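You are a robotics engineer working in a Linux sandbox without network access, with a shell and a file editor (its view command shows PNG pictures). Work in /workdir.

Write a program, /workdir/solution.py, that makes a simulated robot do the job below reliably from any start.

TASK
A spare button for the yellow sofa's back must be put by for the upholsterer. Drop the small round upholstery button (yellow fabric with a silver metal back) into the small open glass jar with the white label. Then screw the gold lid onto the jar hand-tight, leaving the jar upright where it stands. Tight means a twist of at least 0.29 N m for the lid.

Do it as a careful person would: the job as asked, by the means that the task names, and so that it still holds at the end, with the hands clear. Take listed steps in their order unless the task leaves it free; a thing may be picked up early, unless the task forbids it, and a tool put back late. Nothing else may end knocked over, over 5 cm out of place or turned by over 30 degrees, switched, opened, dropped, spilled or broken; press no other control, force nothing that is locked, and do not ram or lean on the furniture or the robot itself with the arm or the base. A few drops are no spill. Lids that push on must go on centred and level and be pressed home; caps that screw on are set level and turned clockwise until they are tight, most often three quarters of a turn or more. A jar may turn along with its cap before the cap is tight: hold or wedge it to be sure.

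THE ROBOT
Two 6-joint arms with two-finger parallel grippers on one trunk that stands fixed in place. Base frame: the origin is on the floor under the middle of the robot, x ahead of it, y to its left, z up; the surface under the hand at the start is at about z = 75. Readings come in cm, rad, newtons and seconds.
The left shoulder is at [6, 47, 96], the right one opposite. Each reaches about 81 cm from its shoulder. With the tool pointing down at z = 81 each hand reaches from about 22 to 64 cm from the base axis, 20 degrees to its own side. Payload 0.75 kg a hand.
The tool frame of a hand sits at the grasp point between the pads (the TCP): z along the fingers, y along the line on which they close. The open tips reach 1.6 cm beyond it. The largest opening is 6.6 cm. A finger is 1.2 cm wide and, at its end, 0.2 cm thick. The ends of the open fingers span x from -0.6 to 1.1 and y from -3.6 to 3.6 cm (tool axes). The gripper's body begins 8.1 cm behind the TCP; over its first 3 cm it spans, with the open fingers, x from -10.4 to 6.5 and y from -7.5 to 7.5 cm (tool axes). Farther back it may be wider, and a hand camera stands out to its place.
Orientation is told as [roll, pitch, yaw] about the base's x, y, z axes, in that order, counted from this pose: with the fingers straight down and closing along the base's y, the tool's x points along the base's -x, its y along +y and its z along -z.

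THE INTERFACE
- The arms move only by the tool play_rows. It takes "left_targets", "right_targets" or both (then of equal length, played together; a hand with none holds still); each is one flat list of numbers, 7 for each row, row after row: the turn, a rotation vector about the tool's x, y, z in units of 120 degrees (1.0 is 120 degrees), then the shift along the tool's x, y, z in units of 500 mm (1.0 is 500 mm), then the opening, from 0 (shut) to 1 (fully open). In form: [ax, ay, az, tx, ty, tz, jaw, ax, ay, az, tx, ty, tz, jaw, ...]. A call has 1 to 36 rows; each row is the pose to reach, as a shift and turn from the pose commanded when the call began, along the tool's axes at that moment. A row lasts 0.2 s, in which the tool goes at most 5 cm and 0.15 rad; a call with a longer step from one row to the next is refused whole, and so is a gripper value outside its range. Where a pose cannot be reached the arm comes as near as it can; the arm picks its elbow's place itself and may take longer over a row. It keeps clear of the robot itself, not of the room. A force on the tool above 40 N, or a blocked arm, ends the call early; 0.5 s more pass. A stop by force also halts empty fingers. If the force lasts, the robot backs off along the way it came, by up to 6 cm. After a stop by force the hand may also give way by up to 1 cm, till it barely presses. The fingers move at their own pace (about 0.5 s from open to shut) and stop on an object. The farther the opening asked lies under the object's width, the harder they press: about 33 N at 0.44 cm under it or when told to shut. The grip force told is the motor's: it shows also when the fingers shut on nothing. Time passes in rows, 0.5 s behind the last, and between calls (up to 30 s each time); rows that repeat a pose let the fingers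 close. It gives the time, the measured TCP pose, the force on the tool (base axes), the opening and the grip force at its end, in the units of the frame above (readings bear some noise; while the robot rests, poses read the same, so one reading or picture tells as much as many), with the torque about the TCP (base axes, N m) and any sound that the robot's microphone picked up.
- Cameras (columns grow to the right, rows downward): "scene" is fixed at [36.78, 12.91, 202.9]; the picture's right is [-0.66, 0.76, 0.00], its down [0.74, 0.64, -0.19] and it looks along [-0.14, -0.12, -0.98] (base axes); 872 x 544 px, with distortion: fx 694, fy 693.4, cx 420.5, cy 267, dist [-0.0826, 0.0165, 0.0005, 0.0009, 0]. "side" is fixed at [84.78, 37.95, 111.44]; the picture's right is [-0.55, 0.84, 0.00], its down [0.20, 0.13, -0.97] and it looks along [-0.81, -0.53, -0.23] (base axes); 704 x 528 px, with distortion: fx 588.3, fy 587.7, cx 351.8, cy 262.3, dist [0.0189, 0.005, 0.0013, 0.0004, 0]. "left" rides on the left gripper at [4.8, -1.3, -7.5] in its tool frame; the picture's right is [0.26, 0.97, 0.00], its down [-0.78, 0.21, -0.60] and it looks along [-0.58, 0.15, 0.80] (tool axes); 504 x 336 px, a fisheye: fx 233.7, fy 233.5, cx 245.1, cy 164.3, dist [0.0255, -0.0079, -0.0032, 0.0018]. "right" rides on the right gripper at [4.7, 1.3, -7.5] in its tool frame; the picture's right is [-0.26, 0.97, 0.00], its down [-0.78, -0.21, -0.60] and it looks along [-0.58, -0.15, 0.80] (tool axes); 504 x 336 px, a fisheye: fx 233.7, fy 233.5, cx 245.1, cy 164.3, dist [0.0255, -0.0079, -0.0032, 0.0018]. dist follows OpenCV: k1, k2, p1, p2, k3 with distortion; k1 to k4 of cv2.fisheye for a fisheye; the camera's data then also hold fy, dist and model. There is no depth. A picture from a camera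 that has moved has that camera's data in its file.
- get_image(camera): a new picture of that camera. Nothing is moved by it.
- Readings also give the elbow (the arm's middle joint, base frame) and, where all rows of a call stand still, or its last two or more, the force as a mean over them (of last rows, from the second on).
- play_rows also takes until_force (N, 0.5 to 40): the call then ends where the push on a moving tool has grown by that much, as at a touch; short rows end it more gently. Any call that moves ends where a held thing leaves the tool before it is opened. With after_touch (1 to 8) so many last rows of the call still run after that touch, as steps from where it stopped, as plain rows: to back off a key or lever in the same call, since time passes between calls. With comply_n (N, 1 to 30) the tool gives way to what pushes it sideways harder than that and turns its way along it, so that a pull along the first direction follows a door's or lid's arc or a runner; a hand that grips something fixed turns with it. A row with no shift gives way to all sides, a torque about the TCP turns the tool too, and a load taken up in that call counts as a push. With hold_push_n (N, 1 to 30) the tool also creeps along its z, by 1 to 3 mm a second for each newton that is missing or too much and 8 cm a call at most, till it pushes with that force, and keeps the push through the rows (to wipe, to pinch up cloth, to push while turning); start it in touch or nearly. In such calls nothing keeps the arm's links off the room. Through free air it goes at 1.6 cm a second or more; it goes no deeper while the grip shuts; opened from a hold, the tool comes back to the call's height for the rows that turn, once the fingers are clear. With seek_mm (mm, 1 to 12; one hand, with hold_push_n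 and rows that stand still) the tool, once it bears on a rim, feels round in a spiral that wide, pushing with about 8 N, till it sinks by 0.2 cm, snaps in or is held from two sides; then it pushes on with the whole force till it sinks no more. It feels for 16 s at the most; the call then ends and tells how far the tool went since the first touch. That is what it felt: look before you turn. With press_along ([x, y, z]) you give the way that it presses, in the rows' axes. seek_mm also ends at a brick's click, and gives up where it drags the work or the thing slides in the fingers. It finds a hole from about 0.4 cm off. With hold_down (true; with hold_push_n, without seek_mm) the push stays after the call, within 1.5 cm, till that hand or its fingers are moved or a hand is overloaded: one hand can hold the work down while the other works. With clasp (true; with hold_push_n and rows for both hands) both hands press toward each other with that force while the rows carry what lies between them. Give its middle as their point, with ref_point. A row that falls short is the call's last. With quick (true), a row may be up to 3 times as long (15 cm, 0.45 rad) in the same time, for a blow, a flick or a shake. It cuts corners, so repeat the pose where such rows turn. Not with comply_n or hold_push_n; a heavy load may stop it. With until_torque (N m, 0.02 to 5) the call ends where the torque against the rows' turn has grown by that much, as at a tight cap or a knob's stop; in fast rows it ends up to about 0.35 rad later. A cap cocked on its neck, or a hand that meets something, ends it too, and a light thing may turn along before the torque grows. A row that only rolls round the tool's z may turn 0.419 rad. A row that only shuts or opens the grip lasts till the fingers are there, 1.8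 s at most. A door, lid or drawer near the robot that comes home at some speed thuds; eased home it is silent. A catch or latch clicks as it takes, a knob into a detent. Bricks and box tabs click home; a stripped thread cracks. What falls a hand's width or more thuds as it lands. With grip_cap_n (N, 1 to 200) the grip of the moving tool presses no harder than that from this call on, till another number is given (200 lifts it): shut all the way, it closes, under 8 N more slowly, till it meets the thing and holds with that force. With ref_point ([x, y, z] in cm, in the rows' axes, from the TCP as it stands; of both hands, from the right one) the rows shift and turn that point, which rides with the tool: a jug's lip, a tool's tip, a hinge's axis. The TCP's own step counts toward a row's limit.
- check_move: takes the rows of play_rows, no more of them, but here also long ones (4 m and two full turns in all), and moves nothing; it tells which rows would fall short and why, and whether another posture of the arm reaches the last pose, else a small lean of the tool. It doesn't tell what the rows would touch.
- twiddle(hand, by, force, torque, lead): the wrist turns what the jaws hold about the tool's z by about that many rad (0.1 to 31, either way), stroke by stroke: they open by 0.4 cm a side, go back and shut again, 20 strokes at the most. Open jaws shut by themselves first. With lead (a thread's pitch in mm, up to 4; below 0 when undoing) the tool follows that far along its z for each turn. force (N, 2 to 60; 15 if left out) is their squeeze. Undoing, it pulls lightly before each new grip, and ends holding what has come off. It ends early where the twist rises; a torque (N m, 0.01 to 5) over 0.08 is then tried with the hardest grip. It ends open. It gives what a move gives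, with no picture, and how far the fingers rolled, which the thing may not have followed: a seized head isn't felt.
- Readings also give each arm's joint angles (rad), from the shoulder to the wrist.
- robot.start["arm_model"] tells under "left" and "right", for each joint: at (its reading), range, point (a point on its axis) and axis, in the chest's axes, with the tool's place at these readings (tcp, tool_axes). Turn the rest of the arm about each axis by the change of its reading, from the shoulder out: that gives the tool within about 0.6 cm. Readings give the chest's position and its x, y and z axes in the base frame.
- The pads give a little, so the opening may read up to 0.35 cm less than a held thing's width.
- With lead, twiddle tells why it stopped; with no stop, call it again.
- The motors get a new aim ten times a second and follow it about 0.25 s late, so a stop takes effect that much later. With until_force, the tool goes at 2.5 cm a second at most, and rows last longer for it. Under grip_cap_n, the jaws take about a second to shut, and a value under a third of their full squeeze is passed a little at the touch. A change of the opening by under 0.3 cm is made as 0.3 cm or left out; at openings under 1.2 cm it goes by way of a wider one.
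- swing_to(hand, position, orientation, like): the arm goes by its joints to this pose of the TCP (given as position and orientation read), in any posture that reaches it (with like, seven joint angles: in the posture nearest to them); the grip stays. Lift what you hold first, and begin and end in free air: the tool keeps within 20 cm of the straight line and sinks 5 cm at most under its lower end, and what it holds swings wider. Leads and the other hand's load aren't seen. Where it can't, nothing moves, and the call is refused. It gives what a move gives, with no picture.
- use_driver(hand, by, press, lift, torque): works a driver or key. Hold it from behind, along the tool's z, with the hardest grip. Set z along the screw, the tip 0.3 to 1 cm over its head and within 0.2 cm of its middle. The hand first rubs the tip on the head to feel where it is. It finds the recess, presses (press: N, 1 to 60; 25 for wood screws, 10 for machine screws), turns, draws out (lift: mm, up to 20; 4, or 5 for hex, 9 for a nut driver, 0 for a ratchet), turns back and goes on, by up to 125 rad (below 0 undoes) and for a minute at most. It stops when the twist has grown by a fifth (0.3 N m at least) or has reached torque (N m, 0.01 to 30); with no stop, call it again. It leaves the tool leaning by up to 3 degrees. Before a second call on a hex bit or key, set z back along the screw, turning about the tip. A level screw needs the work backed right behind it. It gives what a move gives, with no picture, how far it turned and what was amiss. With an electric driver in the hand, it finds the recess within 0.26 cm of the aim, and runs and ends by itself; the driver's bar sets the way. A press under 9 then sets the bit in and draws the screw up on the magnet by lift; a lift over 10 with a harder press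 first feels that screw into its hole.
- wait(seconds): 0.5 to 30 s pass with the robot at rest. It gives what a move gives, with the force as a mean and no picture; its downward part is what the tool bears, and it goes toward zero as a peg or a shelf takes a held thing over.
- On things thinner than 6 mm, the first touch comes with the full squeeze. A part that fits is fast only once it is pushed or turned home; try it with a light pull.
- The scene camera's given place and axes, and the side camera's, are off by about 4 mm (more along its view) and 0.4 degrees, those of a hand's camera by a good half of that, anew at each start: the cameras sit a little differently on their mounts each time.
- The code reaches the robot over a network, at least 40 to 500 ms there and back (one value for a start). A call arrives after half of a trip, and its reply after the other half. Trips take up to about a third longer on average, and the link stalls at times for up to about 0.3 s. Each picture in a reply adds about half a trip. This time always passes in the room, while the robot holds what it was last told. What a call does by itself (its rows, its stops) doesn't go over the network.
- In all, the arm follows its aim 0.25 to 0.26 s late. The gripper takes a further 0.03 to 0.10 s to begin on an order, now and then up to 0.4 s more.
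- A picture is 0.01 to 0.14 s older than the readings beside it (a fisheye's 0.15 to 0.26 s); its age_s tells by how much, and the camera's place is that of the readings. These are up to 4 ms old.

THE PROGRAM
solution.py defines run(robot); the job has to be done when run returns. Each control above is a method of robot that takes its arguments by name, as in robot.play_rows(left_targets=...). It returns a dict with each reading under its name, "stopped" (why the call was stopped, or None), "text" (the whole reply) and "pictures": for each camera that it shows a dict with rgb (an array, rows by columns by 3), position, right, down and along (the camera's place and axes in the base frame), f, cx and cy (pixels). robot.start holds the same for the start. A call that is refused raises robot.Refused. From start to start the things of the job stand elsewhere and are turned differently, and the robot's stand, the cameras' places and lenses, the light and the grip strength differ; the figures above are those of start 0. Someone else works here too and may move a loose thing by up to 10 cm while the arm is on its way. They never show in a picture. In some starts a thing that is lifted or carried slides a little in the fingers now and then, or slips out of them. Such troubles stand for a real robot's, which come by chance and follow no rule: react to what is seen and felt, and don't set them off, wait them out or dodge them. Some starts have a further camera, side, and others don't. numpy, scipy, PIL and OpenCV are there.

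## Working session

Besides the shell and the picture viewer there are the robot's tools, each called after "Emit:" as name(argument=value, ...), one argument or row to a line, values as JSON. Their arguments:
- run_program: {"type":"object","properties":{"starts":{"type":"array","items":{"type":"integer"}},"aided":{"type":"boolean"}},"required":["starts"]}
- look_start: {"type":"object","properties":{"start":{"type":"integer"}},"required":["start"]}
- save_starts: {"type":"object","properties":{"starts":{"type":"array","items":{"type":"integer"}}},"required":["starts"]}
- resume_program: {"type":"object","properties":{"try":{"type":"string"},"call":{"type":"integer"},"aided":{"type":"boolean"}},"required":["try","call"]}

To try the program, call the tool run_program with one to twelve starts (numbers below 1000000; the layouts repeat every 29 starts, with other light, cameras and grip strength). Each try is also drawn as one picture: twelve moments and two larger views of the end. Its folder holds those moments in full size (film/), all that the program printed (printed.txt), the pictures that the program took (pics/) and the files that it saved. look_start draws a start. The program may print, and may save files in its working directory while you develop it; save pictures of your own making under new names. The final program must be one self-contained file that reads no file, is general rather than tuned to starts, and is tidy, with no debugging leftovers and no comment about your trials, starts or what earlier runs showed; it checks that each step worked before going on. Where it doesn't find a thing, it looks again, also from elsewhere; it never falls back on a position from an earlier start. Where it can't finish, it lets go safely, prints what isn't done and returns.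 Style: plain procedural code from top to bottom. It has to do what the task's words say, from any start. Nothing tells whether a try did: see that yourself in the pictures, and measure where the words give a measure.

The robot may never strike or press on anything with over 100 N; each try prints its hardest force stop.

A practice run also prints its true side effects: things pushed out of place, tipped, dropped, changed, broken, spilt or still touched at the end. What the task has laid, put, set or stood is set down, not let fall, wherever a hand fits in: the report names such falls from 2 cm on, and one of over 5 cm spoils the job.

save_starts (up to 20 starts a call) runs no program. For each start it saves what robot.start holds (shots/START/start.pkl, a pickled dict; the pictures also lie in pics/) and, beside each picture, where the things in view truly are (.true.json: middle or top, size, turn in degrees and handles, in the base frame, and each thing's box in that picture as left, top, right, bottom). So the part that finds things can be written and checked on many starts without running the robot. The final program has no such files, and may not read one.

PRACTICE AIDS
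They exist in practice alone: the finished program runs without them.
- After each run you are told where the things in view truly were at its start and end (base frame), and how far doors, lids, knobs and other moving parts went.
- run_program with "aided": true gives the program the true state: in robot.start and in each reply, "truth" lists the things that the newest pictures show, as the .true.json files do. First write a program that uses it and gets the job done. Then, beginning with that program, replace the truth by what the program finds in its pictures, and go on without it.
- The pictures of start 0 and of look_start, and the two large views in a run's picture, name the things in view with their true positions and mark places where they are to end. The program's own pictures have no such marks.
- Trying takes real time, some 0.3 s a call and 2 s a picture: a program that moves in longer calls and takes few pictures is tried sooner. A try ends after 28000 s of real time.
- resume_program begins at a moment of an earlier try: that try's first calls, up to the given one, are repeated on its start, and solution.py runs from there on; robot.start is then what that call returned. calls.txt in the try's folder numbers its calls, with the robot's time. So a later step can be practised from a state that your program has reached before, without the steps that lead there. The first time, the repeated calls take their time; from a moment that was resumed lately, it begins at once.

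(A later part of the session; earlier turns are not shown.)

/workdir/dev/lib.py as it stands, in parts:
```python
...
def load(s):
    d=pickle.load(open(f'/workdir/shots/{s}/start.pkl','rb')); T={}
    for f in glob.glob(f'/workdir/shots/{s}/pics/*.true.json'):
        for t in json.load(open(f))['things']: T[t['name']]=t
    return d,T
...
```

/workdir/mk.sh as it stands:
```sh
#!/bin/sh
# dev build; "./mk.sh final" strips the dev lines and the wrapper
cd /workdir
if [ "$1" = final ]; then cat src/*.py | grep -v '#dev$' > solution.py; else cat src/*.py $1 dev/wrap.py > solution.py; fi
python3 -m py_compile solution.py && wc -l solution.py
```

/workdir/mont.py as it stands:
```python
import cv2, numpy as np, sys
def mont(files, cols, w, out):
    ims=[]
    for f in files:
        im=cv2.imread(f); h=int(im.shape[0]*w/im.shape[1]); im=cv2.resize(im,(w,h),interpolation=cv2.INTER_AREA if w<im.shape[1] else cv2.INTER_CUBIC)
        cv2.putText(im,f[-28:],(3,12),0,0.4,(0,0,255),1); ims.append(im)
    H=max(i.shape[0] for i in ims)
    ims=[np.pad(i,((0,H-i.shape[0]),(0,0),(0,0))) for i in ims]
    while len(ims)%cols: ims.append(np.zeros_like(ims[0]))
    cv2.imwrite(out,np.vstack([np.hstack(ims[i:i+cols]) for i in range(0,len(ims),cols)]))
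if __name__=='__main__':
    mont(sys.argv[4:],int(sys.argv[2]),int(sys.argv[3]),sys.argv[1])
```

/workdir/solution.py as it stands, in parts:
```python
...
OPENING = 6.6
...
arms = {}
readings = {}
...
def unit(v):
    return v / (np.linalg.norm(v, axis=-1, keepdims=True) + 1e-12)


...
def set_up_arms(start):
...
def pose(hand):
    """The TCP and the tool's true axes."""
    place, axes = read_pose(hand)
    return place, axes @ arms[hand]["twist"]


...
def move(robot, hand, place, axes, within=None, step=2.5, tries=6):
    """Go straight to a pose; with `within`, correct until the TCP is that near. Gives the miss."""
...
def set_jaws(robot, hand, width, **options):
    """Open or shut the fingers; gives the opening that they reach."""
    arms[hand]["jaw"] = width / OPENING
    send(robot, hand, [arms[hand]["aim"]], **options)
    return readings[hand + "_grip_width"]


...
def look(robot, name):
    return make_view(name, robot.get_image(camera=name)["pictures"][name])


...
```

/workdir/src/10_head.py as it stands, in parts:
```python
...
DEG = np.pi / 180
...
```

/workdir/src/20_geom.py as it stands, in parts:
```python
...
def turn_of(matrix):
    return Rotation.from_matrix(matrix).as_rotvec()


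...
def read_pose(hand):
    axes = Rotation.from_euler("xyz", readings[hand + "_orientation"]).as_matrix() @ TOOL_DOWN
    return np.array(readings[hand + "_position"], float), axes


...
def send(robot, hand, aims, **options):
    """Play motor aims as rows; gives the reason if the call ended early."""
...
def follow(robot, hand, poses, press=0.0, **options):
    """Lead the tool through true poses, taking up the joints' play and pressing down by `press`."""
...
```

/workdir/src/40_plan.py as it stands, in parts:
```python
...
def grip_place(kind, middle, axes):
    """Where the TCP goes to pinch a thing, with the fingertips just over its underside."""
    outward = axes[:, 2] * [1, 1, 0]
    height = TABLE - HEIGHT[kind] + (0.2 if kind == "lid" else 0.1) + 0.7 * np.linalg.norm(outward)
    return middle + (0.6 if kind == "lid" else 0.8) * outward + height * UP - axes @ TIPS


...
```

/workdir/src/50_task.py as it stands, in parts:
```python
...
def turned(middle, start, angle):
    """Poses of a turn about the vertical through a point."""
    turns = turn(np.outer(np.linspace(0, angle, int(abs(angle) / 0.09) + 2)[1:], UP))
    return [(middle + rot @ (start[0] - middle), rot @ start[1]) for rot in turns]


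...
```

```bash
cd /workdir && python3 show.py 009_start4 15 103 | cut -c1-190; python3 show.py 009_start4 104 160 | grep -B2 -A4 "stopped"
```

```text
#15 l2 p[43.98 10.37 79.17] F-9,10,5 T0.2
#16 l1 p[43.99 10.5 78.86] F-5,6,4 T-0.09
#17 l4 p[43.88 10.41 77.21] F3,-3,6 T0.23
#18 l1 p[43.85 10.39 77.04] F3,-4,5 T0.18
#19 pic left button [43.71 10.47 75.58] d [-0.17 0.01 0.09] tilt [0. 0.] sc 0.74 seen 0.89
#20 l1 p[43.8 10.53 76.78] F-6,6,3 T-0.05 w2.42 g4 u[43.8 10.3 75.9]y85t1
#21 l3 p[43.67 10.79 78.12] F2,-2,-9 T-0.13 w2.41 g7 u[43.7 10.6 77.2]y85t2
#22 l9 p[42.14 11.35 92.48] F0,1,-9 T-0.08 w2.41 g7 u[42.1 11.3 91.6]y85t1
#23 l8 p[38.1 -3.13 92.65] F-11,18,-2 T0.01 w2.41 g7 u[38.1 -3.3 91.9]y42t2
#24 l1 p[38.12 -3.53 91.27] F-11,16,-1 T-0.01 w2.41 g7 u[38.1 -3.7 90.5]y42t1
#25 pic left ring [39.28 -4.65 82.35] d [0.03 0.35 -0.45] tilt [1.68 -1.69] sc 0.93 seen 1.00
#26 l2 p[39.35 -4.58 87.42] F-14,19,-0 T0.02 w2.41 g6 u[39.3 -4.8 86.7]y42t1
#27 pic left ring [39.47 -4.83 82.25] d [-0.07 0.08 -0.18] tilt [-0.25 0.02] sc 0.97 seen 0.91
#28 l4 p[39.5 -4.68 85.66] F3,-3,6 T-0.03 w2.41 g6 u[39.4 -4.9 84.9]y42t2
#29 l1 p[39.22 -4.43 84.9] F12,-19,-2 T-0.04 w2.41 g7 u[39.1 -4.6 84.1]y42t2
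#30 l2 p[39.15 -4.5 84.95] F-2,3,-8 T-0.02 w2.41 g7 u[39.1 -4.7 84.2]y42t2
#31 l2 p[39.12 -4.55 85.42] F-2,2,-9 T0.05 w2.41 g7 u[39.1 -4.8 84.7]y42t2
#32 l1 p[39.39 -4.71 85.94] F6,-11,-4 T0.08 w2.41 g7 u[39.3 -4.9 85.2]y41t1
#33 l1 p[39.43 -4.6 85.91] F4,-4,2 T0.0 w2.41 g7 u[39.4 -4.8 85.2]y41t1
#34 l1 p[39.42 -4.59 85.9] F-2,3,-1 T0.0 w3.21 g0 u[39.4 -4.8 76.2]y41t0
#35 pic left
#36 l2 p[39.33 -4.58 88.69] F-1,2,-9 T-0.04 w3.21 g0
#37 l1 p[39.33 -4.62 88.96] F-2,3,-8 T-0.06
#38 pic left
#39 l4 p[38.75 -3.84 92.64] F15,-21,-1 T0.03
#40 pic left
#41 l20 p[29.57 41.88 103.39] F11,-3,4 T0.02
#42 pic scene
#43 l21 p[41.22 3.36 92.78] F-14,11,3 T-0.36
#44 l3 p[40.85 0.42 87.84] F-14,11,5 T-0.34
#45 l1 p[40.89 0.35 87.84] F-4,1,-7 T0.41
#46 l1 p[40.98 0.43 87.92] F4,-4,-6 T0.28
#47 pic left ring [38.84 -5.06 82.41] d [-0.41 -0.06 -0.39] tilt [2.89 0.12] sc 0.69 seen 0.95
#48 l1 p[40.98 0.33 87.97] F-15,10,4 T0.19
#49 l1 p[41.04 0.36 87.78] F3,-1,4 T-0.23
#50 l1 p[40.87 0.43 87.54] F4,-2,2 T-0.02
#51 pic left ring [39.01 -5.17 82.2] d [-0.11 -0.12 -0.1] tilt [-0.08 0.02] sc 0.96 seen 0.94
#52 l4 p[40.38 -0.6 79.36] F-12,11,8 T-0.33
#53 pic left
#54 l4 p[39.94 -2.12 79.43] F-13,13,8 T-0.37
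#55 l1 p[39.99 -2.3 79.46] F-6,6,5 T0.03 w6.06 g33 u[39.5 -4.9 76.2]y41t0 j[39.4 -5.0 79.6]y99t0
!hold 1.9 6.06
#56 l1 p[39.97 -2.3 79.48] F-2,1,1 T0.22
#57 l1 p[39.87 -2.56 79.48] F-14,12,7 T-0.26
#58 l1 p[39.95 -2.6 79.44] F13,-11,-7 T-0.3
#59 l1 p[39.79 -2.51 79.27] F11,-10,-7 T0.34
#60 l1 p[39.83 -2.42 79.35] F13,-12,-10 T0.2
#61 l1 p[39.84 -2.34 79.34] F4,-5,-2 T0.36 w6.14 g33 u[39.4 -4.8 76.3]y41t0 j[39.3 -4.9 79.7]y99t0
!hold 1.5499999999999998 6.14
#62 l1 p[39.83 -2.33 79.35] F-1,-1,2 T0.25 u[39.4 -4.8 76.2]y41t0 j[39.2 -4.9 79.6]y99t0
#63 l1 p[39.78 -2.73 79.47] F-13,12,6 T-0.22 u[39.4 -4.9 76.2]y42t0 j[39.3 -4.9 79.7]y100t0
#64 l1 p[39.85 -2.82 79.5] F-14,13,5 T0.02 w6.31 g33 u[39.5 -4.9 76.3]y43t0 j[39.4 -5.0 79.7]y101t0
!hold 1.1999999999999997 6.31
#65 pic left
#66 r18 p[30.67 -14.23 92.0] F-9,-10,1 T0.23 u[39.5 -5.0 76.3]y43t0 j[39.4 -5.1 79.7]y100t0
#67 r4 p[30.95 -13.71 83.2] F2,3,7 T0.26 u[39.6 -5.0 76.3]y43t0 j[39.4 -5.1 79.7]y101t0
#68 pic right lid [29.31 -12.04 75.05] d [-1.19 0.21 -0.7] tilt [0.56 3.67] sc 0.96 seen 1.00
#69 r2 p[29.6 -12.74 79.24] F-7,-10,5 T0.16
#70 r1 p[29.53 -12.5 79.15] F-1,-2,-7 T-0.06
#71 r1 p[29.57 -12.3 79.44] F1,2,-10 T-0.2 j[39.5 -5.1 79.7]y101t0
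#72 pic right lid [29.38 -11.62 75.45] d [-0.01 -0.1 0.29] tilt [-0.76 0.09] sc 0.99 seen 1.00
#73 r1 p[29.42 -12.58 79.89] F10,9,-9 T-0.21
#74 pic right lid [29.32 -11.61 75.53] d [-0.01 0. 0.08] tilt [-0.1 0.2] sc 0.98 seen 1.00
#75 r2 p[29.13 -11.71 78.97] F-6,-10,5 T0.21
#76 r1 p[29.33 -11.58 78.66] F-7,-10,6 T0.12
#77 r4 p[29.35 -11.54 77.19] F3,3,6 T0.22
#78 r1 p[29.3 -11.55 76.83] F1,3,6 T0.24 u[39.6 -5.0 76.2]y43t0
#79 r1 p[29.26 -11.74 76.81] F-1,0,-4 T-0.24 u[39.6 -5.1 76.2]y43t0
#80 r1 p[29.37 -11.66 76.82] F2,2,-7 T0.23
#81 pic right lid [29.41 -11.49 75.57] d [0.1 0.11 0.04] tilt [0. 0.] sc 0.90 seen 0.93
#82 r1 p[29.42 -11.57 76.9] F-1,-1,-1 T0.0 w5.66 g33 l[30.1 -12.0 75.8]y-90t0
#83 r3 p[29.42 -11.64 78.61] F-1,-0,-10 T-0.22 w5.66 g33 l[30.0 -12.0 77.6]y-90t0
#84 r9 p[29.76 -13.5 92.28] F-1,-0,-10 T-0.18 w5.66 g33 l[29.9 -13.6 91.3]y-89t1
#85 r6 p[39.09 -5.16 92.45] F-15,-14,-2 T-0.12 w5.66 g33 j[39.5 -5.2 79.7]y101t0 l[39.3 -5.4 91.6]y-86t1
#86 r1 p[39.5 -4.84 90.32] F2,3,6 T0.14 w5.66 g32 j[39.5 -5.2 79.6]y101t0 l[39.8 -5.1 89.4]y-86t1
#87 r1 p[39.18 -5.14 89.52] F15,14,-1 T0.17 w5.66 g33 l[39.5 -5.4 88.6]y-86t1
#88 r1 p[39.22 -5.22 89.54] F8,10,-5 T0.04 w5.66 g32 l[39.5 -5.5 88.6]y-86t1
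#89 r1 p[39.26 -5.16 90.01] F-0,-0,-9 T-0.04 w5.66 g33 l[39.5 -5.4 89.1]y-86t1
#90 r1 p[39.33 -5.03 90.43] F18,16,-1 T0.23 w5.66 g33 l[39.6 -5.3 89.5]y-86t1
#91 r1 p[39.21 -4.95 90.42] F4,4,2 T0.0 w5.66 g33 l[39.5 -5.2 89.5]y-86t2
#92 pic right lid [39.2 -4.81 89.15] d [0. 0.08 0.1] tilt [-1.38 -4.44] sc 0.72 seen 0.69 ring [39.21 -4.85 82.5] d [-0.04 0.15 -0.3] tilt [0. 0.] sc 0.28 seen 0.50
#93 r1 p[39.32 -5.05 88.78] F3,1,6 T0.08 w5.66 g33 l[39.6 -5.3 87.9]y-86t1
#94 r1 p[39.1 -4.99 88.09] F-11,-13,1 T0.08 w5.66 g33 l[39.4 -5.3 87.2]y-86t1
#95 r1 p[39.2 -4.95 88.11] F-1,-1,-5 T-0.02 w5.66 g33 l[39.5 -5.2 87.2]y-86t1
#96 r1 p[39.15 -4.95 88.05] F16,16,-2 T0.17 w5.66 g33
#97 r1 p[39.14 -5.11 88.04] F-2,-1,-8 T-0.14 w5.66 g33 l[39.4 -5.4 87.1]y-86t1
#98 r1 p[39.33 -5.02 88.26] F-1,-2,-9 T-0.12 w5.66 g33 l[39.6 -5.3 87.4]y-86t1
#99 pic right lid [39.27 -4.76 86.79] d [-0.05 0.12 -0.2] tilt [3.76 -3.7] sc 0.63 seen 0.90 ring [39.15 -4.84 82.49] d [-0.06 0.01 -0.01] tilt [0. 0.] sc 0.41 seen 0.47
#100 r1 p[39.28 -5.03 87.67] F4,5,4 T0.14 w5.66 g32 l[39.6 -5.3 86.8]y-86t1
#101 r1 p[39.25 -5.04 87.61] F-15,-13,-1 T-0.06 w5.66 g33 l[39.6 -5.3 86.7]y-86t1
#102 r1 p[39.31 -4.97 87.61] F-11,-11,0 T-0.09 w5.66 g33 l[39.6 -5.2 86.7]y-86t2
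#103 r1 p[39.25 -5.11 87.37] F3,3,4 T-0.15 w5.66 g33 l[39.6 -5.4 86.5]y-86t1
#150 r3 p[39.12 -4.85 85.49] F4,2,6 T0.16
#151 r1 p[39.02 -4.79 85.45] F4,3,8 T0.15 w5.62 g33 u[39.5 -5.4 76.3]y46t0 j[39.4 -5.4 79.7]y101t0 l[39.4 -5.4 84.0]y41t0
#152 r16 p[39.95 -6.14 85.83] F4,4,3 T-0.09 w5.58 g32 u[39.6 -6.9 76.3]y31t1 j[39.4 -7.1 79.7]y84t1 l[39.4 -7.0 83.9]y-35t1 stopped in row 15 (left hand): the held thing left the tool; the commanded pose is now the measured one
#153 r1 p[39.89 -6.02 85.83] F-0,-3,-2 T-0.09 w5.58 g32 u[39.6 -6.8 76.3]y31t1 j[39.4 -6.9 79.7]y84t1 l[39.4 -6.9 84.0]y-34t1
#154 pic right
!s3 rel 242 jar 84.0 84.0 0.0 True
#155 r1 p[39.85 -5.85 85.87] F2,1,0 T-0.13 u[39.6 -6.8 76.2]y31t0 j[39.4 -7.0 79.6]y84t0 l[39.4 -7.0 83.9]y-34t0
```

View /workdir/runs/009_start4/film.png

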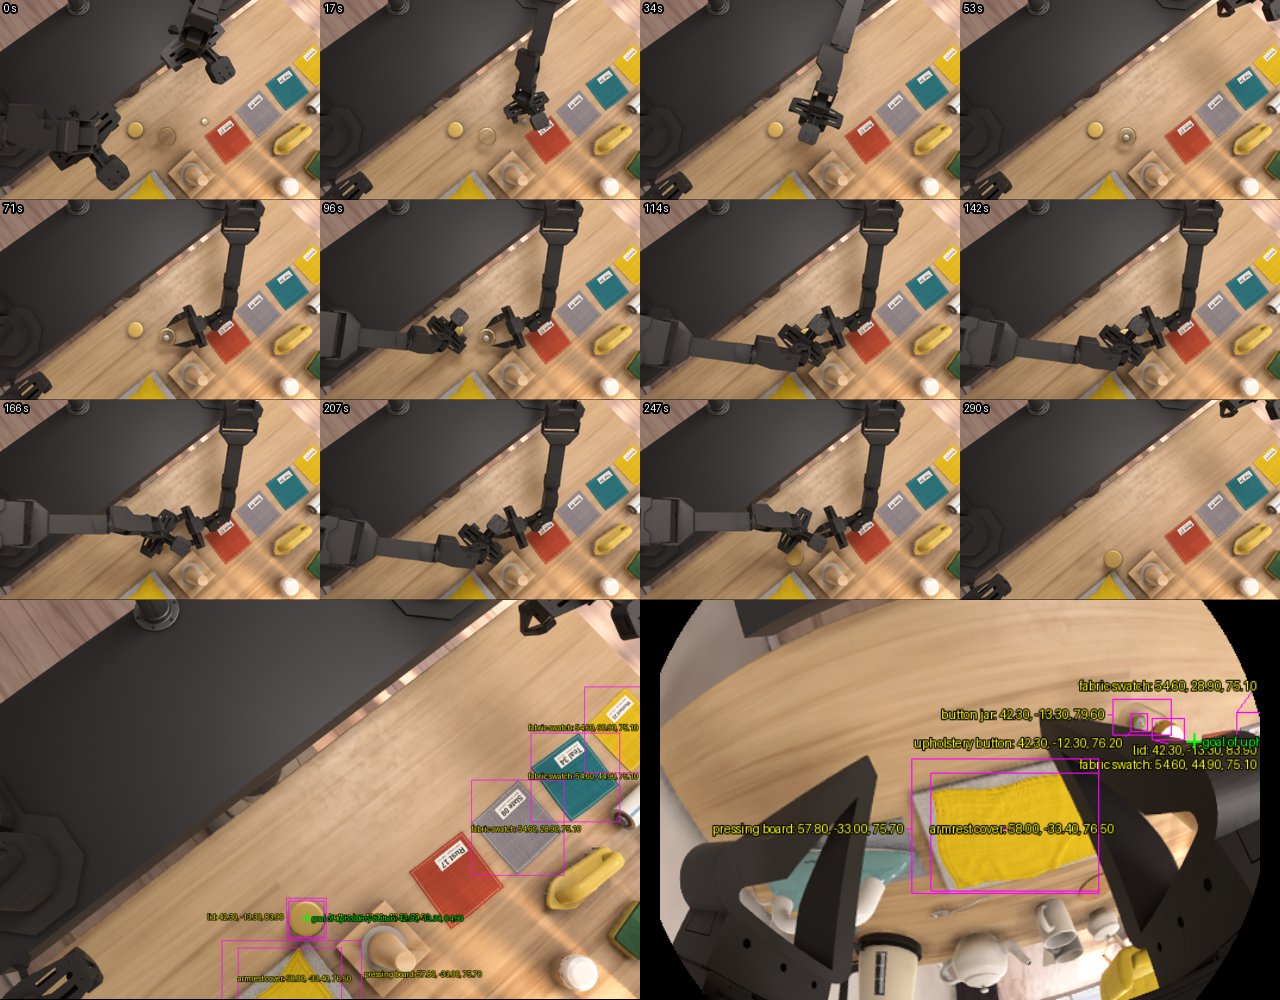

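```bash
cd /workdir && (python3 show.py 009_start4 28 33 l; python3 show.py 009_start4 57 60 l; python3 show.py 009_start4 86 98 l) | grep -v pic | sed -E 's/ [ujl]\[[^]]*\]y\S*//g; s/ w[0-9.]* g[0-9]*//; s/ T\S*//; s/ p\[[^]]*\]//'; python3 show.py 009_start4 105 124 l| sed -E 's/ u\[[^]]*\]y\S*//g'; sed -n '149,153p' runs/009_start4/calls.txt | cut -c1-150
```

```text
#28 l4 F3,-3,6 lag [0.15 0.33 0.79 -0.44 -0.82 0.27] miss [0.22 -0.12 -0.01]
#29 l1 F12,-19,-2 lag [0.14 -1.5 0.5 -0.32 -0.48 0.37] miss [-0.06 0.13 -0.77]
#30 l2 F-2,3,-8 lag [-0.08 -2.09 -0.09 0.15 -0.08 -0.] miss [-0.13 0.06 -0.72]
#31 l2 F-2,2,-9 lag [-0.13 -2.29 -0.13 -0.1 -0.22 -0.36] miss [-0.16 0.01 -0.25]
#32 l1 F6,-11,-4 lag [-0.11 -2.16 0.04 -0.42 -0.32 -0.11] miss [0.11 -0.15 0.27]
#33 l1 F4,-4,2 lag [0.14 -0.51 0.67 -0.32 0.04 0.54] miss [0.15 -0.04 0.24]
#57 l1 F-14,12,7 lag [0. 0.4 -0.19 -0.32 -0.51 0.13] miss [0.02 -0.1 0.04]
#58 l1 F13,-11,-7 lag [-0.22 -1.32 0.44 -0.08 -0.27 -0.18] miss [0.1 -0.14 -0.]
#59 l1 F11,-10,-7 lag [-0.33 -1.54 0.54 -0.3 0.14 -0.05] miss [-0.06 -0.05 -0.17]
#60 l1 F13,-12,-10 lag [-0.3 -1.59 0.39 -0.13 0.15 0.43] miss [-0.02 0.04 -0.09]
#86 r1 F2,3,6 lag [-0.38 0.35 0.76 0.39 -0.46 -0.55] miss [0.24 0.22 0.16]
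#87 r1 F15,14,-1 lag [-0.16 -1.51 0.33 0.17 -0.05 -0.05] miss [-0.08 -0.08 -0.64]
#88 r1 F8,10,-5 lag [-0.1 -2.01 -0.22 -0.03 0.17 0.06] miss [-0.04 -0.16 -0.62]
#89 r1 F-0,-0,-9 lag [-0.04 -2.2 -0.14 0.5 -0.11 0.12] miss [-0. -0.1 -0.15]
#90 r1 F18,16,-1 lag [-0.02 -1.99 0.61 0.54 -0.37 -0.12] miss [0.07 0.03 0.27]
#91 r1 F4,4,2 lag [0.04 -0.02 0.47 -0.09 -0.21 0.18] miss [-0.05 0.11 0.26]
#93 r1 F3,1,6 lag [0.17 0.57 0.54 -0.09 -0.46 -0.23] miss [0.1 -0.06 0.51]
#94 r1 F-11,-13,1 lag [0.08 0.43 -0.17 -0.04 -0.51 0.13] miss [-0.12 -0. -0.18]
#95 r1 F-1,-1,-5 lag [-0.12 -1.58 -0.01 0.17 -0.58 -0.44] miss [-0.02 0.04 -0.16]
#96 r1 F16,16,-2 lag [-0.18 -1.75 0.38 0.27 -0.35 0.02] miss [-0.07 0.04 -0.22]
#97 r1 F-2,-1,-8 lag [-0.13 -1.84 -0.46 -0.15 -0.06 0.27] miss [-0.08 -0.12 -0.23]
#98 r1 F-1,-2,-9 lag [0.04 -1.92 -0.29 0.16 -0.09 -0.26] miss [0.11 -0.03 -0.01]
#105 r1 p[39.19 -5.21 86.53] F4,3,5 T0.21 w5.66 g33 l[39.5 -5.5 85.6]y-86t1 lag [0.14 0.39 0.64 0.39 -0.77 -0.29] miss [0. -0.12 -0.02]
#106 r1 p[39.17 -5.07 86.32] F12,10,1 T0.21 w5.66 g33 l[39.5 -5.3 85.4]y-86t1 lag [0.09 -0.96 0.35 0.35 -0.24 -0.22] miss [-0.02 0.02 -0.23]
#107 r1 p[39.15 -5.19 86.27] F-0,0,-7 T-0.07 w5.66 g33 l[39.5 -5.5 85.4]y-86t1 lag [-0.12 -1.45 -0.51 0.15 0.26 0.12] miss [-0.04 -0.1 -0.28]
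#108 r1 p[39.05 -5.08 86.4] F-4,-2,-8 T-0.12 w5.66 g33 l[39.4 -5.3 85.5]y-86t1 lag [-0.14 -1.51 -0.73 0.05 0.36 -0.06] miss [-0.14 0.01 -0.15]
#109 r1 p[39.24 -5.02 86.7] F-5,-4,-8 T-0.2 w5.66 g33 l[39.6 -5.3 85.8]y-86t1 lag [-0.16 -1.53 -0.4 -0.03 0.12 0.3] miss [0.05 0.07 0.15]
#110 r1 p[39.23 -5.02 86.74] F6,7,-3 T0.11 w5.66 g32 lag [-0.17 -1.53 0.37 0.45 -0.53 0.27] miss [0.04 0.07 0.19]
#111 r8 p[39.34 -4.87 85.95] F7,6,13 T0.22 w5.66 g33 l[39.7 -5.1 85.0]y-87t2 lag [-0. 0.77 0.91 -0.17 -0.96 -0.11] miss [0.15 0.22 0.7]
#112 pic right
#113 r2 p[39.34 -4.82 85.87] F8,9,20 T0.03 w5.66 g33 l[39.7 -5.1 85.0]y-87t1 lag [-0.23 -0.21 0.88 0.4 -0.65 -0.64] miss [0. 0.05 -0.08]
#114 pic right
#115 pic left
#116 r16 p[39.19 -5.13 85.05] F-1,-11,5 T0.13 w5.55 g30 j[39.1 -5.6 79.7]y101t2 l[39.0 -5.7 84.2]y-161t2 lag [0.67 -0.65 -0.45 -1.33 0.22 0.41] miss [0.05 -0.42 -0.82]
#117 r1 p[39.19 -5.11 85.04] F0,-2,2 T-0.07 w5.54 g30 lag [-0.01 -0.25 0.3 -0.09 -0.55 0.15] miss [0. 0.02 -0.01]
#118 pic right
!s0 rel 98 jar 101.0 84.2 6.23 False
#119 r1 p[39.22 -5.11 85.05] F-2,-3,3 T-0.11 j[39.3 -5.4 79.7]y101t1 l[39.3 -5.5 84.2]y-160t1
#120 r3 p[38.94 -5.33 86.13] F-1,-1,-10 T0.15 j[39.4 -5.4 79.7]y101t1 l[39.4 -5.5 84.2]y-160t1 lag [-0. -1.88 -0.64 0.08 0.33 -0.24] miss [-0.28 -0.22 -1.12]
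#121 r15 p[39.36 -4.77 88.58] F-15,-14,-1 T-0.14 j[39.4 -5.3 79.7]y101t1 l[39.4 -5.4 84.2]y-160t1 lag [-0.18 0.65 -0.8 0.27 0.47 -0.18] miss [0.02 0.05 0.51]
#122 r1 p[39.36 -4.76 87.96] F-13,-11,2 T0.18 j[39.4 -5.3 79.7]y101t0 l[39.4 -5.4 84.2]y-160t0 lag [-0.15 0.71 -0.78 0.08 0.05 0.23] miss [0.02 0.06 0.09]
#123 pic right
#124 r3 p[39.35 -4.6 85.93] F2,2,6 T0.19 lag [0.03 0.43 0.42 -0.19 -0.3 0.33] miss [0.01 0.22 0.06]
149 173.8 s get_image
150 175.1 s play_rows
151 176.7 s play_rows
152 181.2 s play_rows
153 182.1 s play_rows
```

```bash
cd /workdir && cat > res.py <<'E'
# res.py run call devfile : builds solution.py that restores the arm state after that call and runs step(robot)
import pickle,sys,base64,os
run,n,f=sys.argv[1],int(sys.argv[2]),sys.argv[3]
L=pickle.load(open(f'/workdir/runs/{run}/log.pkl','rb'))
st={k:v for k,v in L[0][2].items() if k not in('pictures','truth','text')}
blob=base64.b64encode(pickle.dumps((st,L[n+1][3],L[n+1][4]))).decode()
open('/workdir/dev/_r.py','w').write(open(f).read()+f'''
def run(robot):
    import pickle,base64
    st,rd,ar=pickle.loads(base64.b64decode("{blob}"))
    set_up_arms(st); readings.update(rd)
    for h in ar: arms[h].update(ar[h])
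    step(robot)
''')
os.system('/workdir/mk.sh dev/_r.py')
E
cat > dev/e6.py <<'E'

def step(robot):
    h='left'; p,R=pose(h); d=unit(R[:,2]*[1,1,0])
    for k in range(1,9):
        set_jaws(robot,h,OPENING)
        move(robot,h,p+d*0.3*k,R)
        set_jaws(robot,h,0)
        look(robot,h)
    set_jaws(robot,h,OPENING)
    move(robot,h,p-d*2,R,step=.4)
E
python3 res.py 009_start4 64 dev/e6.py
```

```text
726 solution.py
```

Emit:
resume_program(
  try="009_start4",
  call=64,
  aided=true,
)

```text
start 4: the program ran to its end; ended at 117 s after 34 calls; force stops 0; side effects: none; picture: runs/010_start4/film.png
truly, at the start (base frame, cm): upholstery button middle [43.8, 10.3, 75.8], turned 86.0 degrees; button jar middle [39.2, -4.8, 79.6], turned 99.0 degrees; lid middle [30.0, -12.0, 75.7], turned -90.0 degrees; spare sofa leg middle [55.0, -6.0, 87.9], turned -86.0 degrees; fabric swatch middle [54.6, 12.9, 75.1], its own corners [[48.4, 19.7, 75.2], [47.8, 6.8, 75.1], [60.7, 6.1, 75.1], [61.3, 19.1, 75.1]], 100% lying open
truly, at the end (base frame, cm): upholstery button middle [39.8, -3.6, 76.2], turned 44.0 degrees; button jar middle [39.7, -3.6, 79.6], turned 101.0 degrees; lid middle [30.0, -12.0, 75.7], turned -90.0 degrees; spare corner block middle [55.0, -6.0, 76.9], turned -86.0 degrees; spare sofa leg middle [55.0, -6.0, 87.9], turned -86.0 degrees; fabric swatch middle [54.6, 12.9, 75.1], its own corners [[48.4, 19.7, 75.2], [47.8, 6.8, 75.1], [60.7, 6.1, 75.1], [61.3, 19.1, 75.1]], 100% lying open; fabric swatch middle [54.6, 28.9, 75.1], its own corners [[47.9, 35.3, 75.1], [48.3, 22.4, 75.1], [61.2, 22.6, 75.1], [60.8, 35.5, 75.1]], 100% lying open; pressing board middle [57.8, -33.0, 75.7], turned -90.0 degrees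; armrest cover middle [58.0, -33.4, 76.5], its own corners [[45.6, -17.7, 76.5], [45.7, -47.1, 76.5], [68.4, -48.1, 76.9], [68.4, -18.9, 76.6]], 100% lying open; scrubbing brush middle [69.0, 30.3, 79.2], turned -94.0 degrees; dial middle [80.0, 18.0, 79.8], turned to 0.0 degrees (shut 0.0, open 355.0); kitchen timer middle [80.0, 18.0, 76.7], turned -90.0 degrees
truly, parts that move: dial turns from 0 (shut) to 355 (open) degrees: 0 at the start, 0 to 0 on the way, 0 at the end
```

```bash
cd /workdir && r=$(ls runs | tail -1); python3 show.py $r | grep -v pic | sed -E 's/ [ul]\[[^]]*\]y\S*//g'; f=($(ls runs/$r/pics/*_left.png)); python3 mont.py v/a.png 2 600 ${f[-6]} ${f[-1]}
```

```text
#1 l1 p[39.83 -2.82 79.52] F-2,1,1 T0.26 j[39.4 -5.0 79.6]y101t0
#2 l1 p[39.84 -3.09 79.61] F-12,12,7 T-0.3 j[39.5 -5.1 79.6]y102t0
#3 l1 p[39.93 -3.2 79.6] F-1,5,5 T-0.43 w6.44 g33 j[39.6 -5.2 79.6]y102t0
#5 l1 p[39.93 -3.21 79.61] F-2,1,1 T0.3
#6 l1 p[39.91 -3.3 79.56] F-12,13,7 T-0.19
#7 l1 p[39.91 -3.33 79.55] F-8,10,6 T-0.27 w6.49 g30
#9 l1 p[39.91 -3.34 79.56] F-2,1,0 T0.25
#10 l1 p[39.62 -3.69 79.58] F-13,14,9 T-0.03 j[39.3 -5.6 79.7]y102t0
#11 l1 p[39.62 -3.76 79.56] F-13,13,7 T0.09 w6.5 g32
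#13 l1 p[39.6 -3.77 79.56] F-2,-0,-0 T0.3 j[39.3 -5.6 79.7]y103t0
#14 l1 p[39.56 -3.86 79.56] F-12,13,8 T-0.22 j[39.2 -5.7 79.6]y102t0
#15 l1 p[39.55 -3.99 79.56] F-13,14,8 T0.04 w6.51 g31 j[39.2 -5.9 79.7]y102t0
#17 l1 p[39.55 -4.01 79.57] F-2,1,0 T0.11
#18 l1 p[39.43 -4.42 79.54] F-14,15,8 T-0.24 j[39.1 -6.3 79.7]y102t0
#19 l1 p[39.45 -4.49 79.53] F-13,14,8 T0.13 w6.51 g32 j[39.1 -6.3 79.6]y102t0
#21 l1 p[39.45 -4.5 79.53] F-2,0,0 T0.21 j[39.1 -6.4 79.6]y102t0
#22 l1 p[39.45 -4.5 79.53] F-7,11,6 T-0.11
#23 l1 p[39.39 -4.57 79.53] F-1,4,6 T-0.26 w6.53 g32 j[39.1 -6.4 79.7]y102t0
#25 l1 p[39.39 -4.58 79.53] F-3,1,1 T0.21 j[39.1 -6.4 79.6]y102t0
#26 l1 p[39.11 -5.1 79.56] F-13,15,9 T-0.29 j[38.8 -6.9 79.7]y102t0
#27 l1 p[39.11 -5.15 79.56] F-11,12,8 T-0.26 w6.53 g30 j[38.8 -7.0 79.7]y102t0
#29 l1 p[39.1 -5.14 79.55] F-3,2,0 T0.18 j[38.8 -7.0 79.7]y101t0
#30 l1 p[39.12 -5.17 79.55] F-2,4,3 T-0.34
#31 l1 p[39.16 -5.26 79.54] F-2,4,4 T-0.35 w6.54 g31 j[38.8 -7.1 79.6]y102t0
#33 l1 p[39.16 -5.27 79.54] F-1,2,1 T0.21
#34 l12 p[40.27 -1.17 79.21] F13,-12,-9 T0.38 j[39.7 -3.6 79.6]y101t0
```

View /workdir/v/a.png

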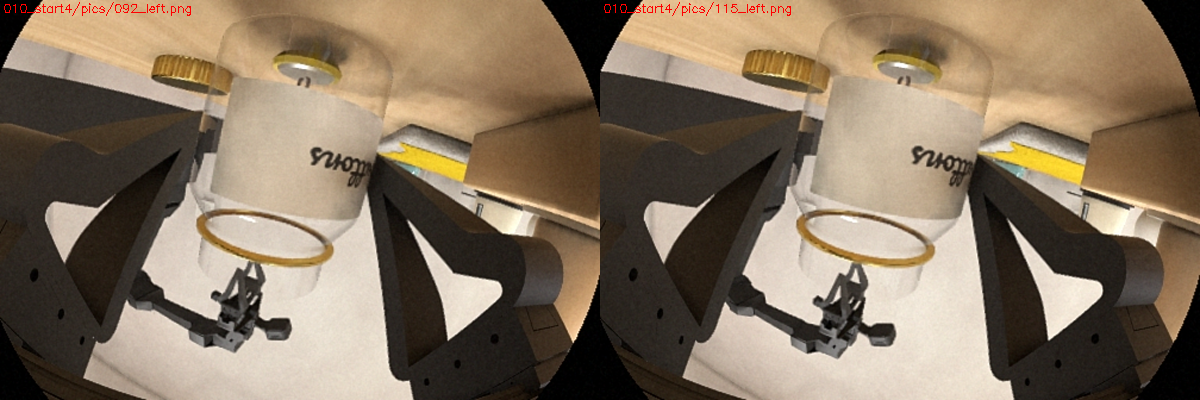

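```bash
cd /workdir && cat > dev/e7.py <<'E'

def step(robot):
    t='right'; start=pose(t); offset=grip_place('lid',np.zeros(3),start[1])
    follow(robot,t,[start]*2,press=8)
    h='left'; p,R=pose(h); d=unit(R[:,2]*[1,1,0])
    for k in range(1,5):
        set_jaws(robot,h,OPENING)
        move(robot,h,p+d*(0.4+0.3*k),R,step=.4)
        if set_jaws(robot,h,0)>6.48: break
    look(robot,h)
    P=turned(start[0]-offset,start,-100*DEG)
    follow(robot,t,P[:5],press=8)
    for q in P[5:]:
        s=follow(robot,t,[q]*2,press=8)
        lag=turn_of(arms[t]['aim'][1]@read_pose(t)[1].T)[2]/DEG
        print('Q rel',(_TRUTH['lid']['yaw']-_TRUTH['button jar']['yaw'])%360,'jar',_TRUTH['button jar']['yaw'],'Tr',readings['right_torque'][2],'Tl',readings['left_torque'][2],'lag %.1f'%lag,'lyaw %.1f'%(turn_of(pose(h)[1]@R.T)[2]/DEG),'slip %.0f'%(_TRUTH['lid']['yaw']-turn_of(pose(t)[1]@start[1].T)[2]/DEG),readings['left_grip_width'],readings['right_grip_width'],s)
        if s: break
    look(robot,h);look(robot,t)
    follow(robot,t,[pose(t)],press=8)
    set_jaws(robot,h,OPENING)
    move(robot,h,p-d*3,R,step=.4)
    look(robot,h)
E
python3 res.py 009_start4 151 dev/e7.py
```

```text
738 solution.py
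```

Emit:
resume_program(
  try="009_start4",
  call=151,
  aided=true,
)

```text
start 4: the program ran to its end; ended at 207 s after 28 calls; force stops 0; side effects: button jar/cap is still touched; picture: runs/011_start4/film.png
truly, at the start (base frame, cm): upholstery button middle [43.8, 10.3, 75.8], turned 86.0 degrees; button jar middle [39.2, -4.8, 79.6], turned 99.0 degrees; lid middle [30.0, -12.0, 75.7], turned -90.0 degrees; spare sofa leg middle [55.0, -6.0, 87.9], turned -86.0 degrees; fabric swatch middle [54.6, 12.9, 75.1], its own corners [[48.4, 19.7, 75.2], [47.8, 6.8, 75.1], [60.7, 6.1, 75.1], [61.3, 19.1, 75.1]], 100% lying open
truly, at the end (base frame, cm): upholstery button middle [39.4, -7.8, 76.3], turned 18.0 degrees; button jar middle [39.4, -7.5, 79.7], turned 72.0 degrees; lid middle [39.4, -7.4, 84.0], turned -45.0 degrees; spare sofa leg middle [55.0, -6.0, 87.9], turned -86.0 degrees; spare corner block middle [55.0, -6.0, 76.9], turned -86.0 degrees; fabric swatch middle [54.6, 12.9, 75.1], its own corners [[48.4, 19.7, 75.2], [47.8, 6.8, 75.1], [60.7, 6.1, 75.1], [61.3, 19.1, 75.1]], 100% lying open; fabric swatch middle [54.6, 28.9, 75.1], its own corners [[47.9, 35.3, 75.1], [48.3, 22.4, 75.1], [61.2, 22.6, 75.1], [60.8, 35.5, 75.1]], 100% lying open; pressing board middle [57.8, -33.0, 75.7], turned -90.0 degrees; armrest cover middle [58.0, -33.4, 76.5], its own corners [[45.6, -17.7, 76.5], [45.7, -47.1, 76.5], [68.4, -48.1, 76.9], [68.4, -18.9, 76.6]], 100% lying open; scrubbing brush middle [69.0, 30.3, 79.2], turned -94.0 degrees; dial middle [80.0, 18.0, 79.8], turned to 0.0 degrees (shut 0.0, open 355.0); kitchen timer middle [80.0, 18.0, 76.7], turned -90.0 degrees; tall glass middle [86.0, -4.0,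 83.8], turned -90.0 degrees; coaster middle [83.0, -16.5, 75.3], turned -90.0 degrees
truly, parts that move: dial turns from 0 (shut) to 355 (open) degrees: 0 at the start, 0 to 0 on the way, 0 at the end
```

```bash
cd /workdir && r=$(ls runs | tail -1); python3 show.py $r 0 10 | grep -v '^Q'| sed -E 's/ [u]\[[^]]*\]y\S*//g'; grep ^Q runs/$r/out.txt; python3 show.py $r | tail -5;  f=($(ls runs/$r/pics/*_left.png)); python3 mont.py v/a.png 2 600 ${f[-4]} ${f[-3]} ${f[-2]} ${f[-1]}
```

```text
#1 r2 p[38.97 -4.8 85.43] F3,5,16 T-0.3 w5.6 g32 j[39.4 -5.4 79.6]y101t0 l[39.4 -5.4 84.0]y42t0
#2 l1 p[39.91 -2.92 79.39] F-1,0,1 T-0.05
#3 l2 p[39.81 -3.44 79.46] F-13,14,7 T-0.2 j[39.4 -5.4 79.6]y102t0
#4 l1 p[39.76 -3.55 79.42] F-11,12,7 T-0.17 w6.47 g33 j[39.4 -5.5 79.6]y102t0 l[39.4 -5.5 84.0]y42t0
#5 l1 p[39.75 -3.56 79.43] F-2,1,1 T0.27
#6 l1 p[39.76 -3.64 79.42] F-17,24,12 T-0.56
#7 l1 p[39.75 -3.68 79.41] F-11,18,10 T-0.59 w6.53 g32
#8 pic left
#9 r5 p[39.26 -4.83 85.55] F13,12,16 T0.15 w5.59 g33 j[39.4 -5.6 79.7]y102t0 l[39.4 -5.6 83.9]y18t0
#10 r2 p[39.3 -4.88 85.6] F9,8,15 T0.02 w5.59 g32 j[39.4 -5.7 79.7]y102t0 l[39.4 -5.7 83.9]y13t1
Q rel 271.0 jar 102.0 Tr 0.02 Tl -0.46 lag -0.8 lyaw 0.4 slip 41 6.53 5.59 None
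Q rel 266.0 jar 102.0 Tr 0.17 Tl -0.5 lag -1.1 lyaw 0.6 slip 41 6.53 5.59 None
Q rel 261.0 jar 102.0 Tr 0.3 Tl -0.37 lag -1.4 lyaw 0.4 slip 41 6.53 5.59 None
Q rel 256.0 jar 102.0 Tr 0.35 Tl -0.37 lag -1.9 lyaw 0.3 slip 41 6.53 5.59 None
Q rel 251.0 jar 102.0 Tr 0.4 Tl -0.33 lag -2.0 lyaw 0.3 slip 41 6.51 5.59 None
Q rel 248.0 jar 101.0 Tr 0.46 Tl -0.44 lag -2.5 lyaw 0.2 slip 41 6.47 5.59 None
Q rel 245.0 jar 98.0 Tr 0.54 Tl -0.35 lag -2.4 lyaw 0.2 slip 41 6.44 5.6 None
Q rel 241.0 jar 97.0 Tr 0.62 Tl -0.41 lag -2.4 lyaw 0.1 slip 41 6.4 5.6 None
Q rel 241.0 jar 93.0 Tr 0.78 Tl -0.86 lag -2.9 lyaw 0.1 slip 41 6.33 5.6 None
Q rel 241.0 jar 91.0 Tr 0.98 Tl -0.84 lag -3.7 lyaw 0.0 slip 44 6.34 5.59 None
Q rel 241.0 jar 90.0 Tr 0.91 Tl -0.51 lag -2.9 lyaw -0.1 slip 49 6.33 5.53 None
Q rel 241.0 jar 84.0 Tr 0.04 Tl 0.16 lag -0.5 lyaw 0.0 slip 50 5.55 5.51 None
Q rel 242.0 jar 73.0 Tr -0.05 Tl 0.25 lag 0.0 lyaw 0.6 slip 47 0.0 5.46 stopped in row 2 (left hand): the held thing left the tool; the commanded pose is now the measured one
#25 r1 p[40.57 -6.68 85.91] F1,-1,13 T-0.04 w5.46 g28 u[39.4 -7.8 76.3]y18t2 l[39.4 -7.4 84.0]y-45t2
#26 l1 p[40.71 -2.73 78.62] F-1,1,2 T0.12
#27 l7 p[41.71 0.89 78.87] F16,-12,-11 T0.17 j[39.4 -7.5 79.7]y72t2
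#28 pic left
bash: f: bad array subscript
```

View /workdir/v/a.png

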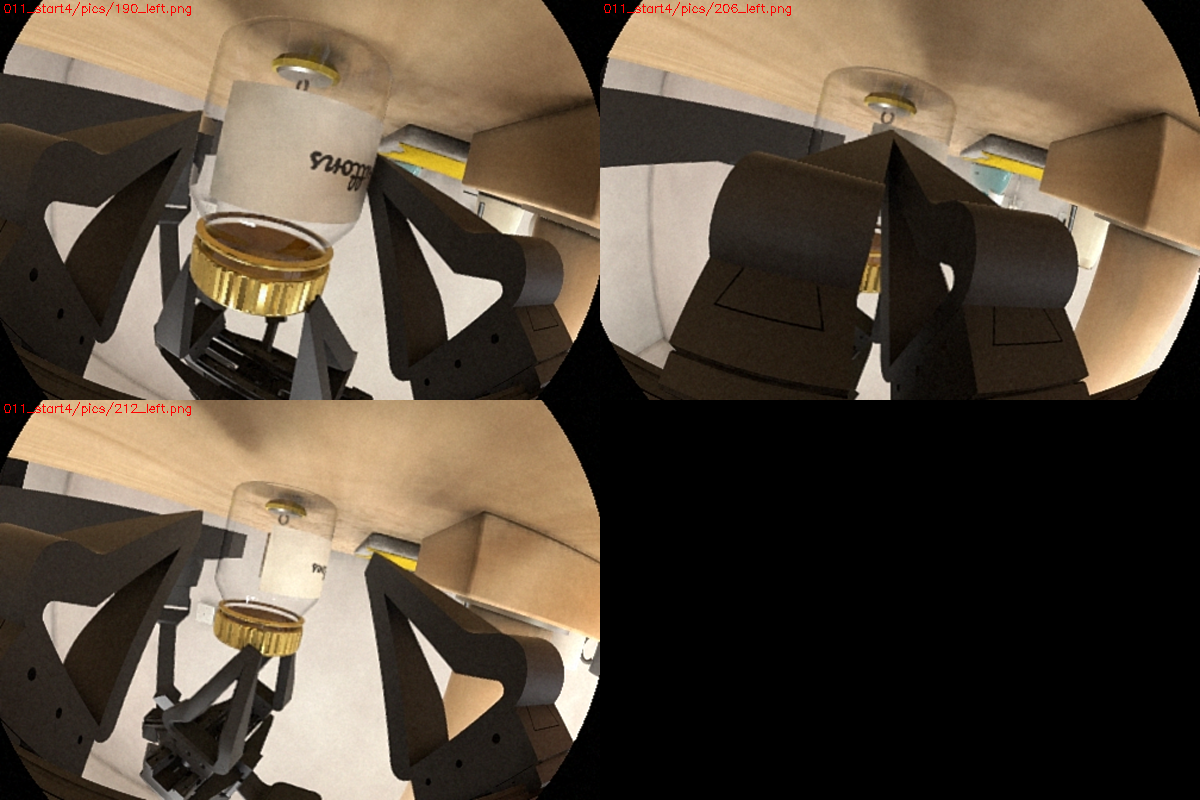

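```bash
cd /workdir && cat > dev/e8.py <<'E'

def step(robot):
    t='right'
    follow(robot,t,[pose(t)],press=0.1)
    send(robot,t,[arms[t]['aim']]*3,hold_push_n=8,seek_mm=6,press_along=[float(v) for v in -pose(t)[1][2]])
    print(readings['text'])
    send(robot,t,[arms[t]['aim']]*3)
    look(robot,t);look(robot,'left')
    set_jaws(robot,t,OPENING)
E
python3 res.py 009_start4 115 dev/e8.py
```

```text
725 solution.py
```

Emit:
resume_program(
  try="009_start4",
  call=115,
  aided=true,
)

```text
start 4: the program ran to its end; ended at 148 s after 6 calls; force stops 0; side effects: button jar is still touched; picture: runs/012_start4/film.png
truly, at the start (base frame, cm): upholstery button middle [43.8, 10.3, 75.8], turned 86.0 degrees; button jar middle [39.2, -4.8, 79.6], turned 99.0 degrees; lid middle [30.0, -12.0, 75.7], turned -90.0 degrees; spare sofa leg middle [55.0, -6.0, 87.9], turned -86.0 degrees; fabric swatch middle [54.6, 12.9, 75.1], its own corners [[48.4, 19.7, 75.2], [47.8, 6.8, 75.1], [60.7, 6.1, 75.1], [61.3, 19.1, 75.1]], 100% lying open
truly, at the end (base frame, cm): upholstery button middle [39.7, -5.2, 76.3], turned 43.0 degrees; button jar middle [39.5, -5.2, 79.7], turned 101.0 degrees; lid middle [40.2, 3.7, 75.9], turned 52.0 degrees; spare sofa leg middle [55.0, -6.0, 87.9], turned -86.0 degrees; spare corner block middle [55.0, -6.0, 76.9], turned -86.0 degrees; fabric swatch middle [54.6, 12.9, 75.1], its own corners [[48.4, 19.7, 75.2], [47.8, 6.8, 75.1], [60.7, 6.1, 75.1], [61.3, 19.1, 75.1]], 100% lying open; pressing board middle [57.8, -33.0, 75.7], turned -90.0 degrees; armrest cover middle [58.0, -33.4, 76.5], its own corners [[45.6, -17.7, 76.5], [45.7, -47.1, 76.5], [68.4, -48.1, 76.9], [68.4, -18.9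, 76.6]], 100% lying open; fabric swatch middle [54.6, 28.9, 75.1], its own corners [[47.9, 35.3, 75.1], [48.3, 22.4, 75.1], [61.2, 22.6, 75.1], [60.8, 35.5, 75.1]], 100% lying open; scrubbing brush middle [69.0, 30.3, 79.2], turned -94.0 degrees; dial middle [80.0, 18.0, 79.8], turned to 0.0 degrees (shut 0.0, open 355.0); kitchen timer middle [80.0, 18.0, 76.7], turned -90.0 degrees
truly, parts that move: dial turns from 0 (shut) to 355 (open) degrees: 0 at the start, 0 to 0 on the way, 0 at the end
```

```bash
cd /workdir && r=$(ls runs | tail -1); grep '^  #' runs/$r/out.txt | sed -E 's/ [u]\[[^]]*\]y\S*//g'
```

```text
  #1 t128 r1 p[39.36 -4.83 85.84] F[5.8 4.1 5.9] T[-0.34 0.32 0.13] w5.66 g33 j[39.5 -5.2 79.6]y101.0t0 l[39.7 -5.1 85.0]y-87.0t1
  #2 t145 r3 p[39.23 -4.06 85.71] F[-17.0 -11.7 10.4] T[0.01 -0.02 -0.17] w5.64 g33 j[39.5 -5.2 79.7]y101.0t1 l[39.6 -4.4 84.9]y-86.0t6 the right tool went since the first touch: [-0.14, 0.73, -0.13]
  #3 t147 r3 p[39.27 -4.07 85.7] F[-15.1 -11.0 10.9] T[-0.02 0.0 -0.15] w5.64 g32 j[39.6 -5.2 79.7]y101.0t1 l[39.7 -4.4 84.9]y-86.0t6
  #4 pic right
  #5 pic left
  #6 t148 r1 p[39.51 -4.5 84.67] F[-3.3 -2.2 4.6] T[-0.15 0.44 0.08] w6.6 g0 j[39.5 -5.2 79.7]y101.0t1 l[40.2 3.6 76.0]y53.0t176
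```

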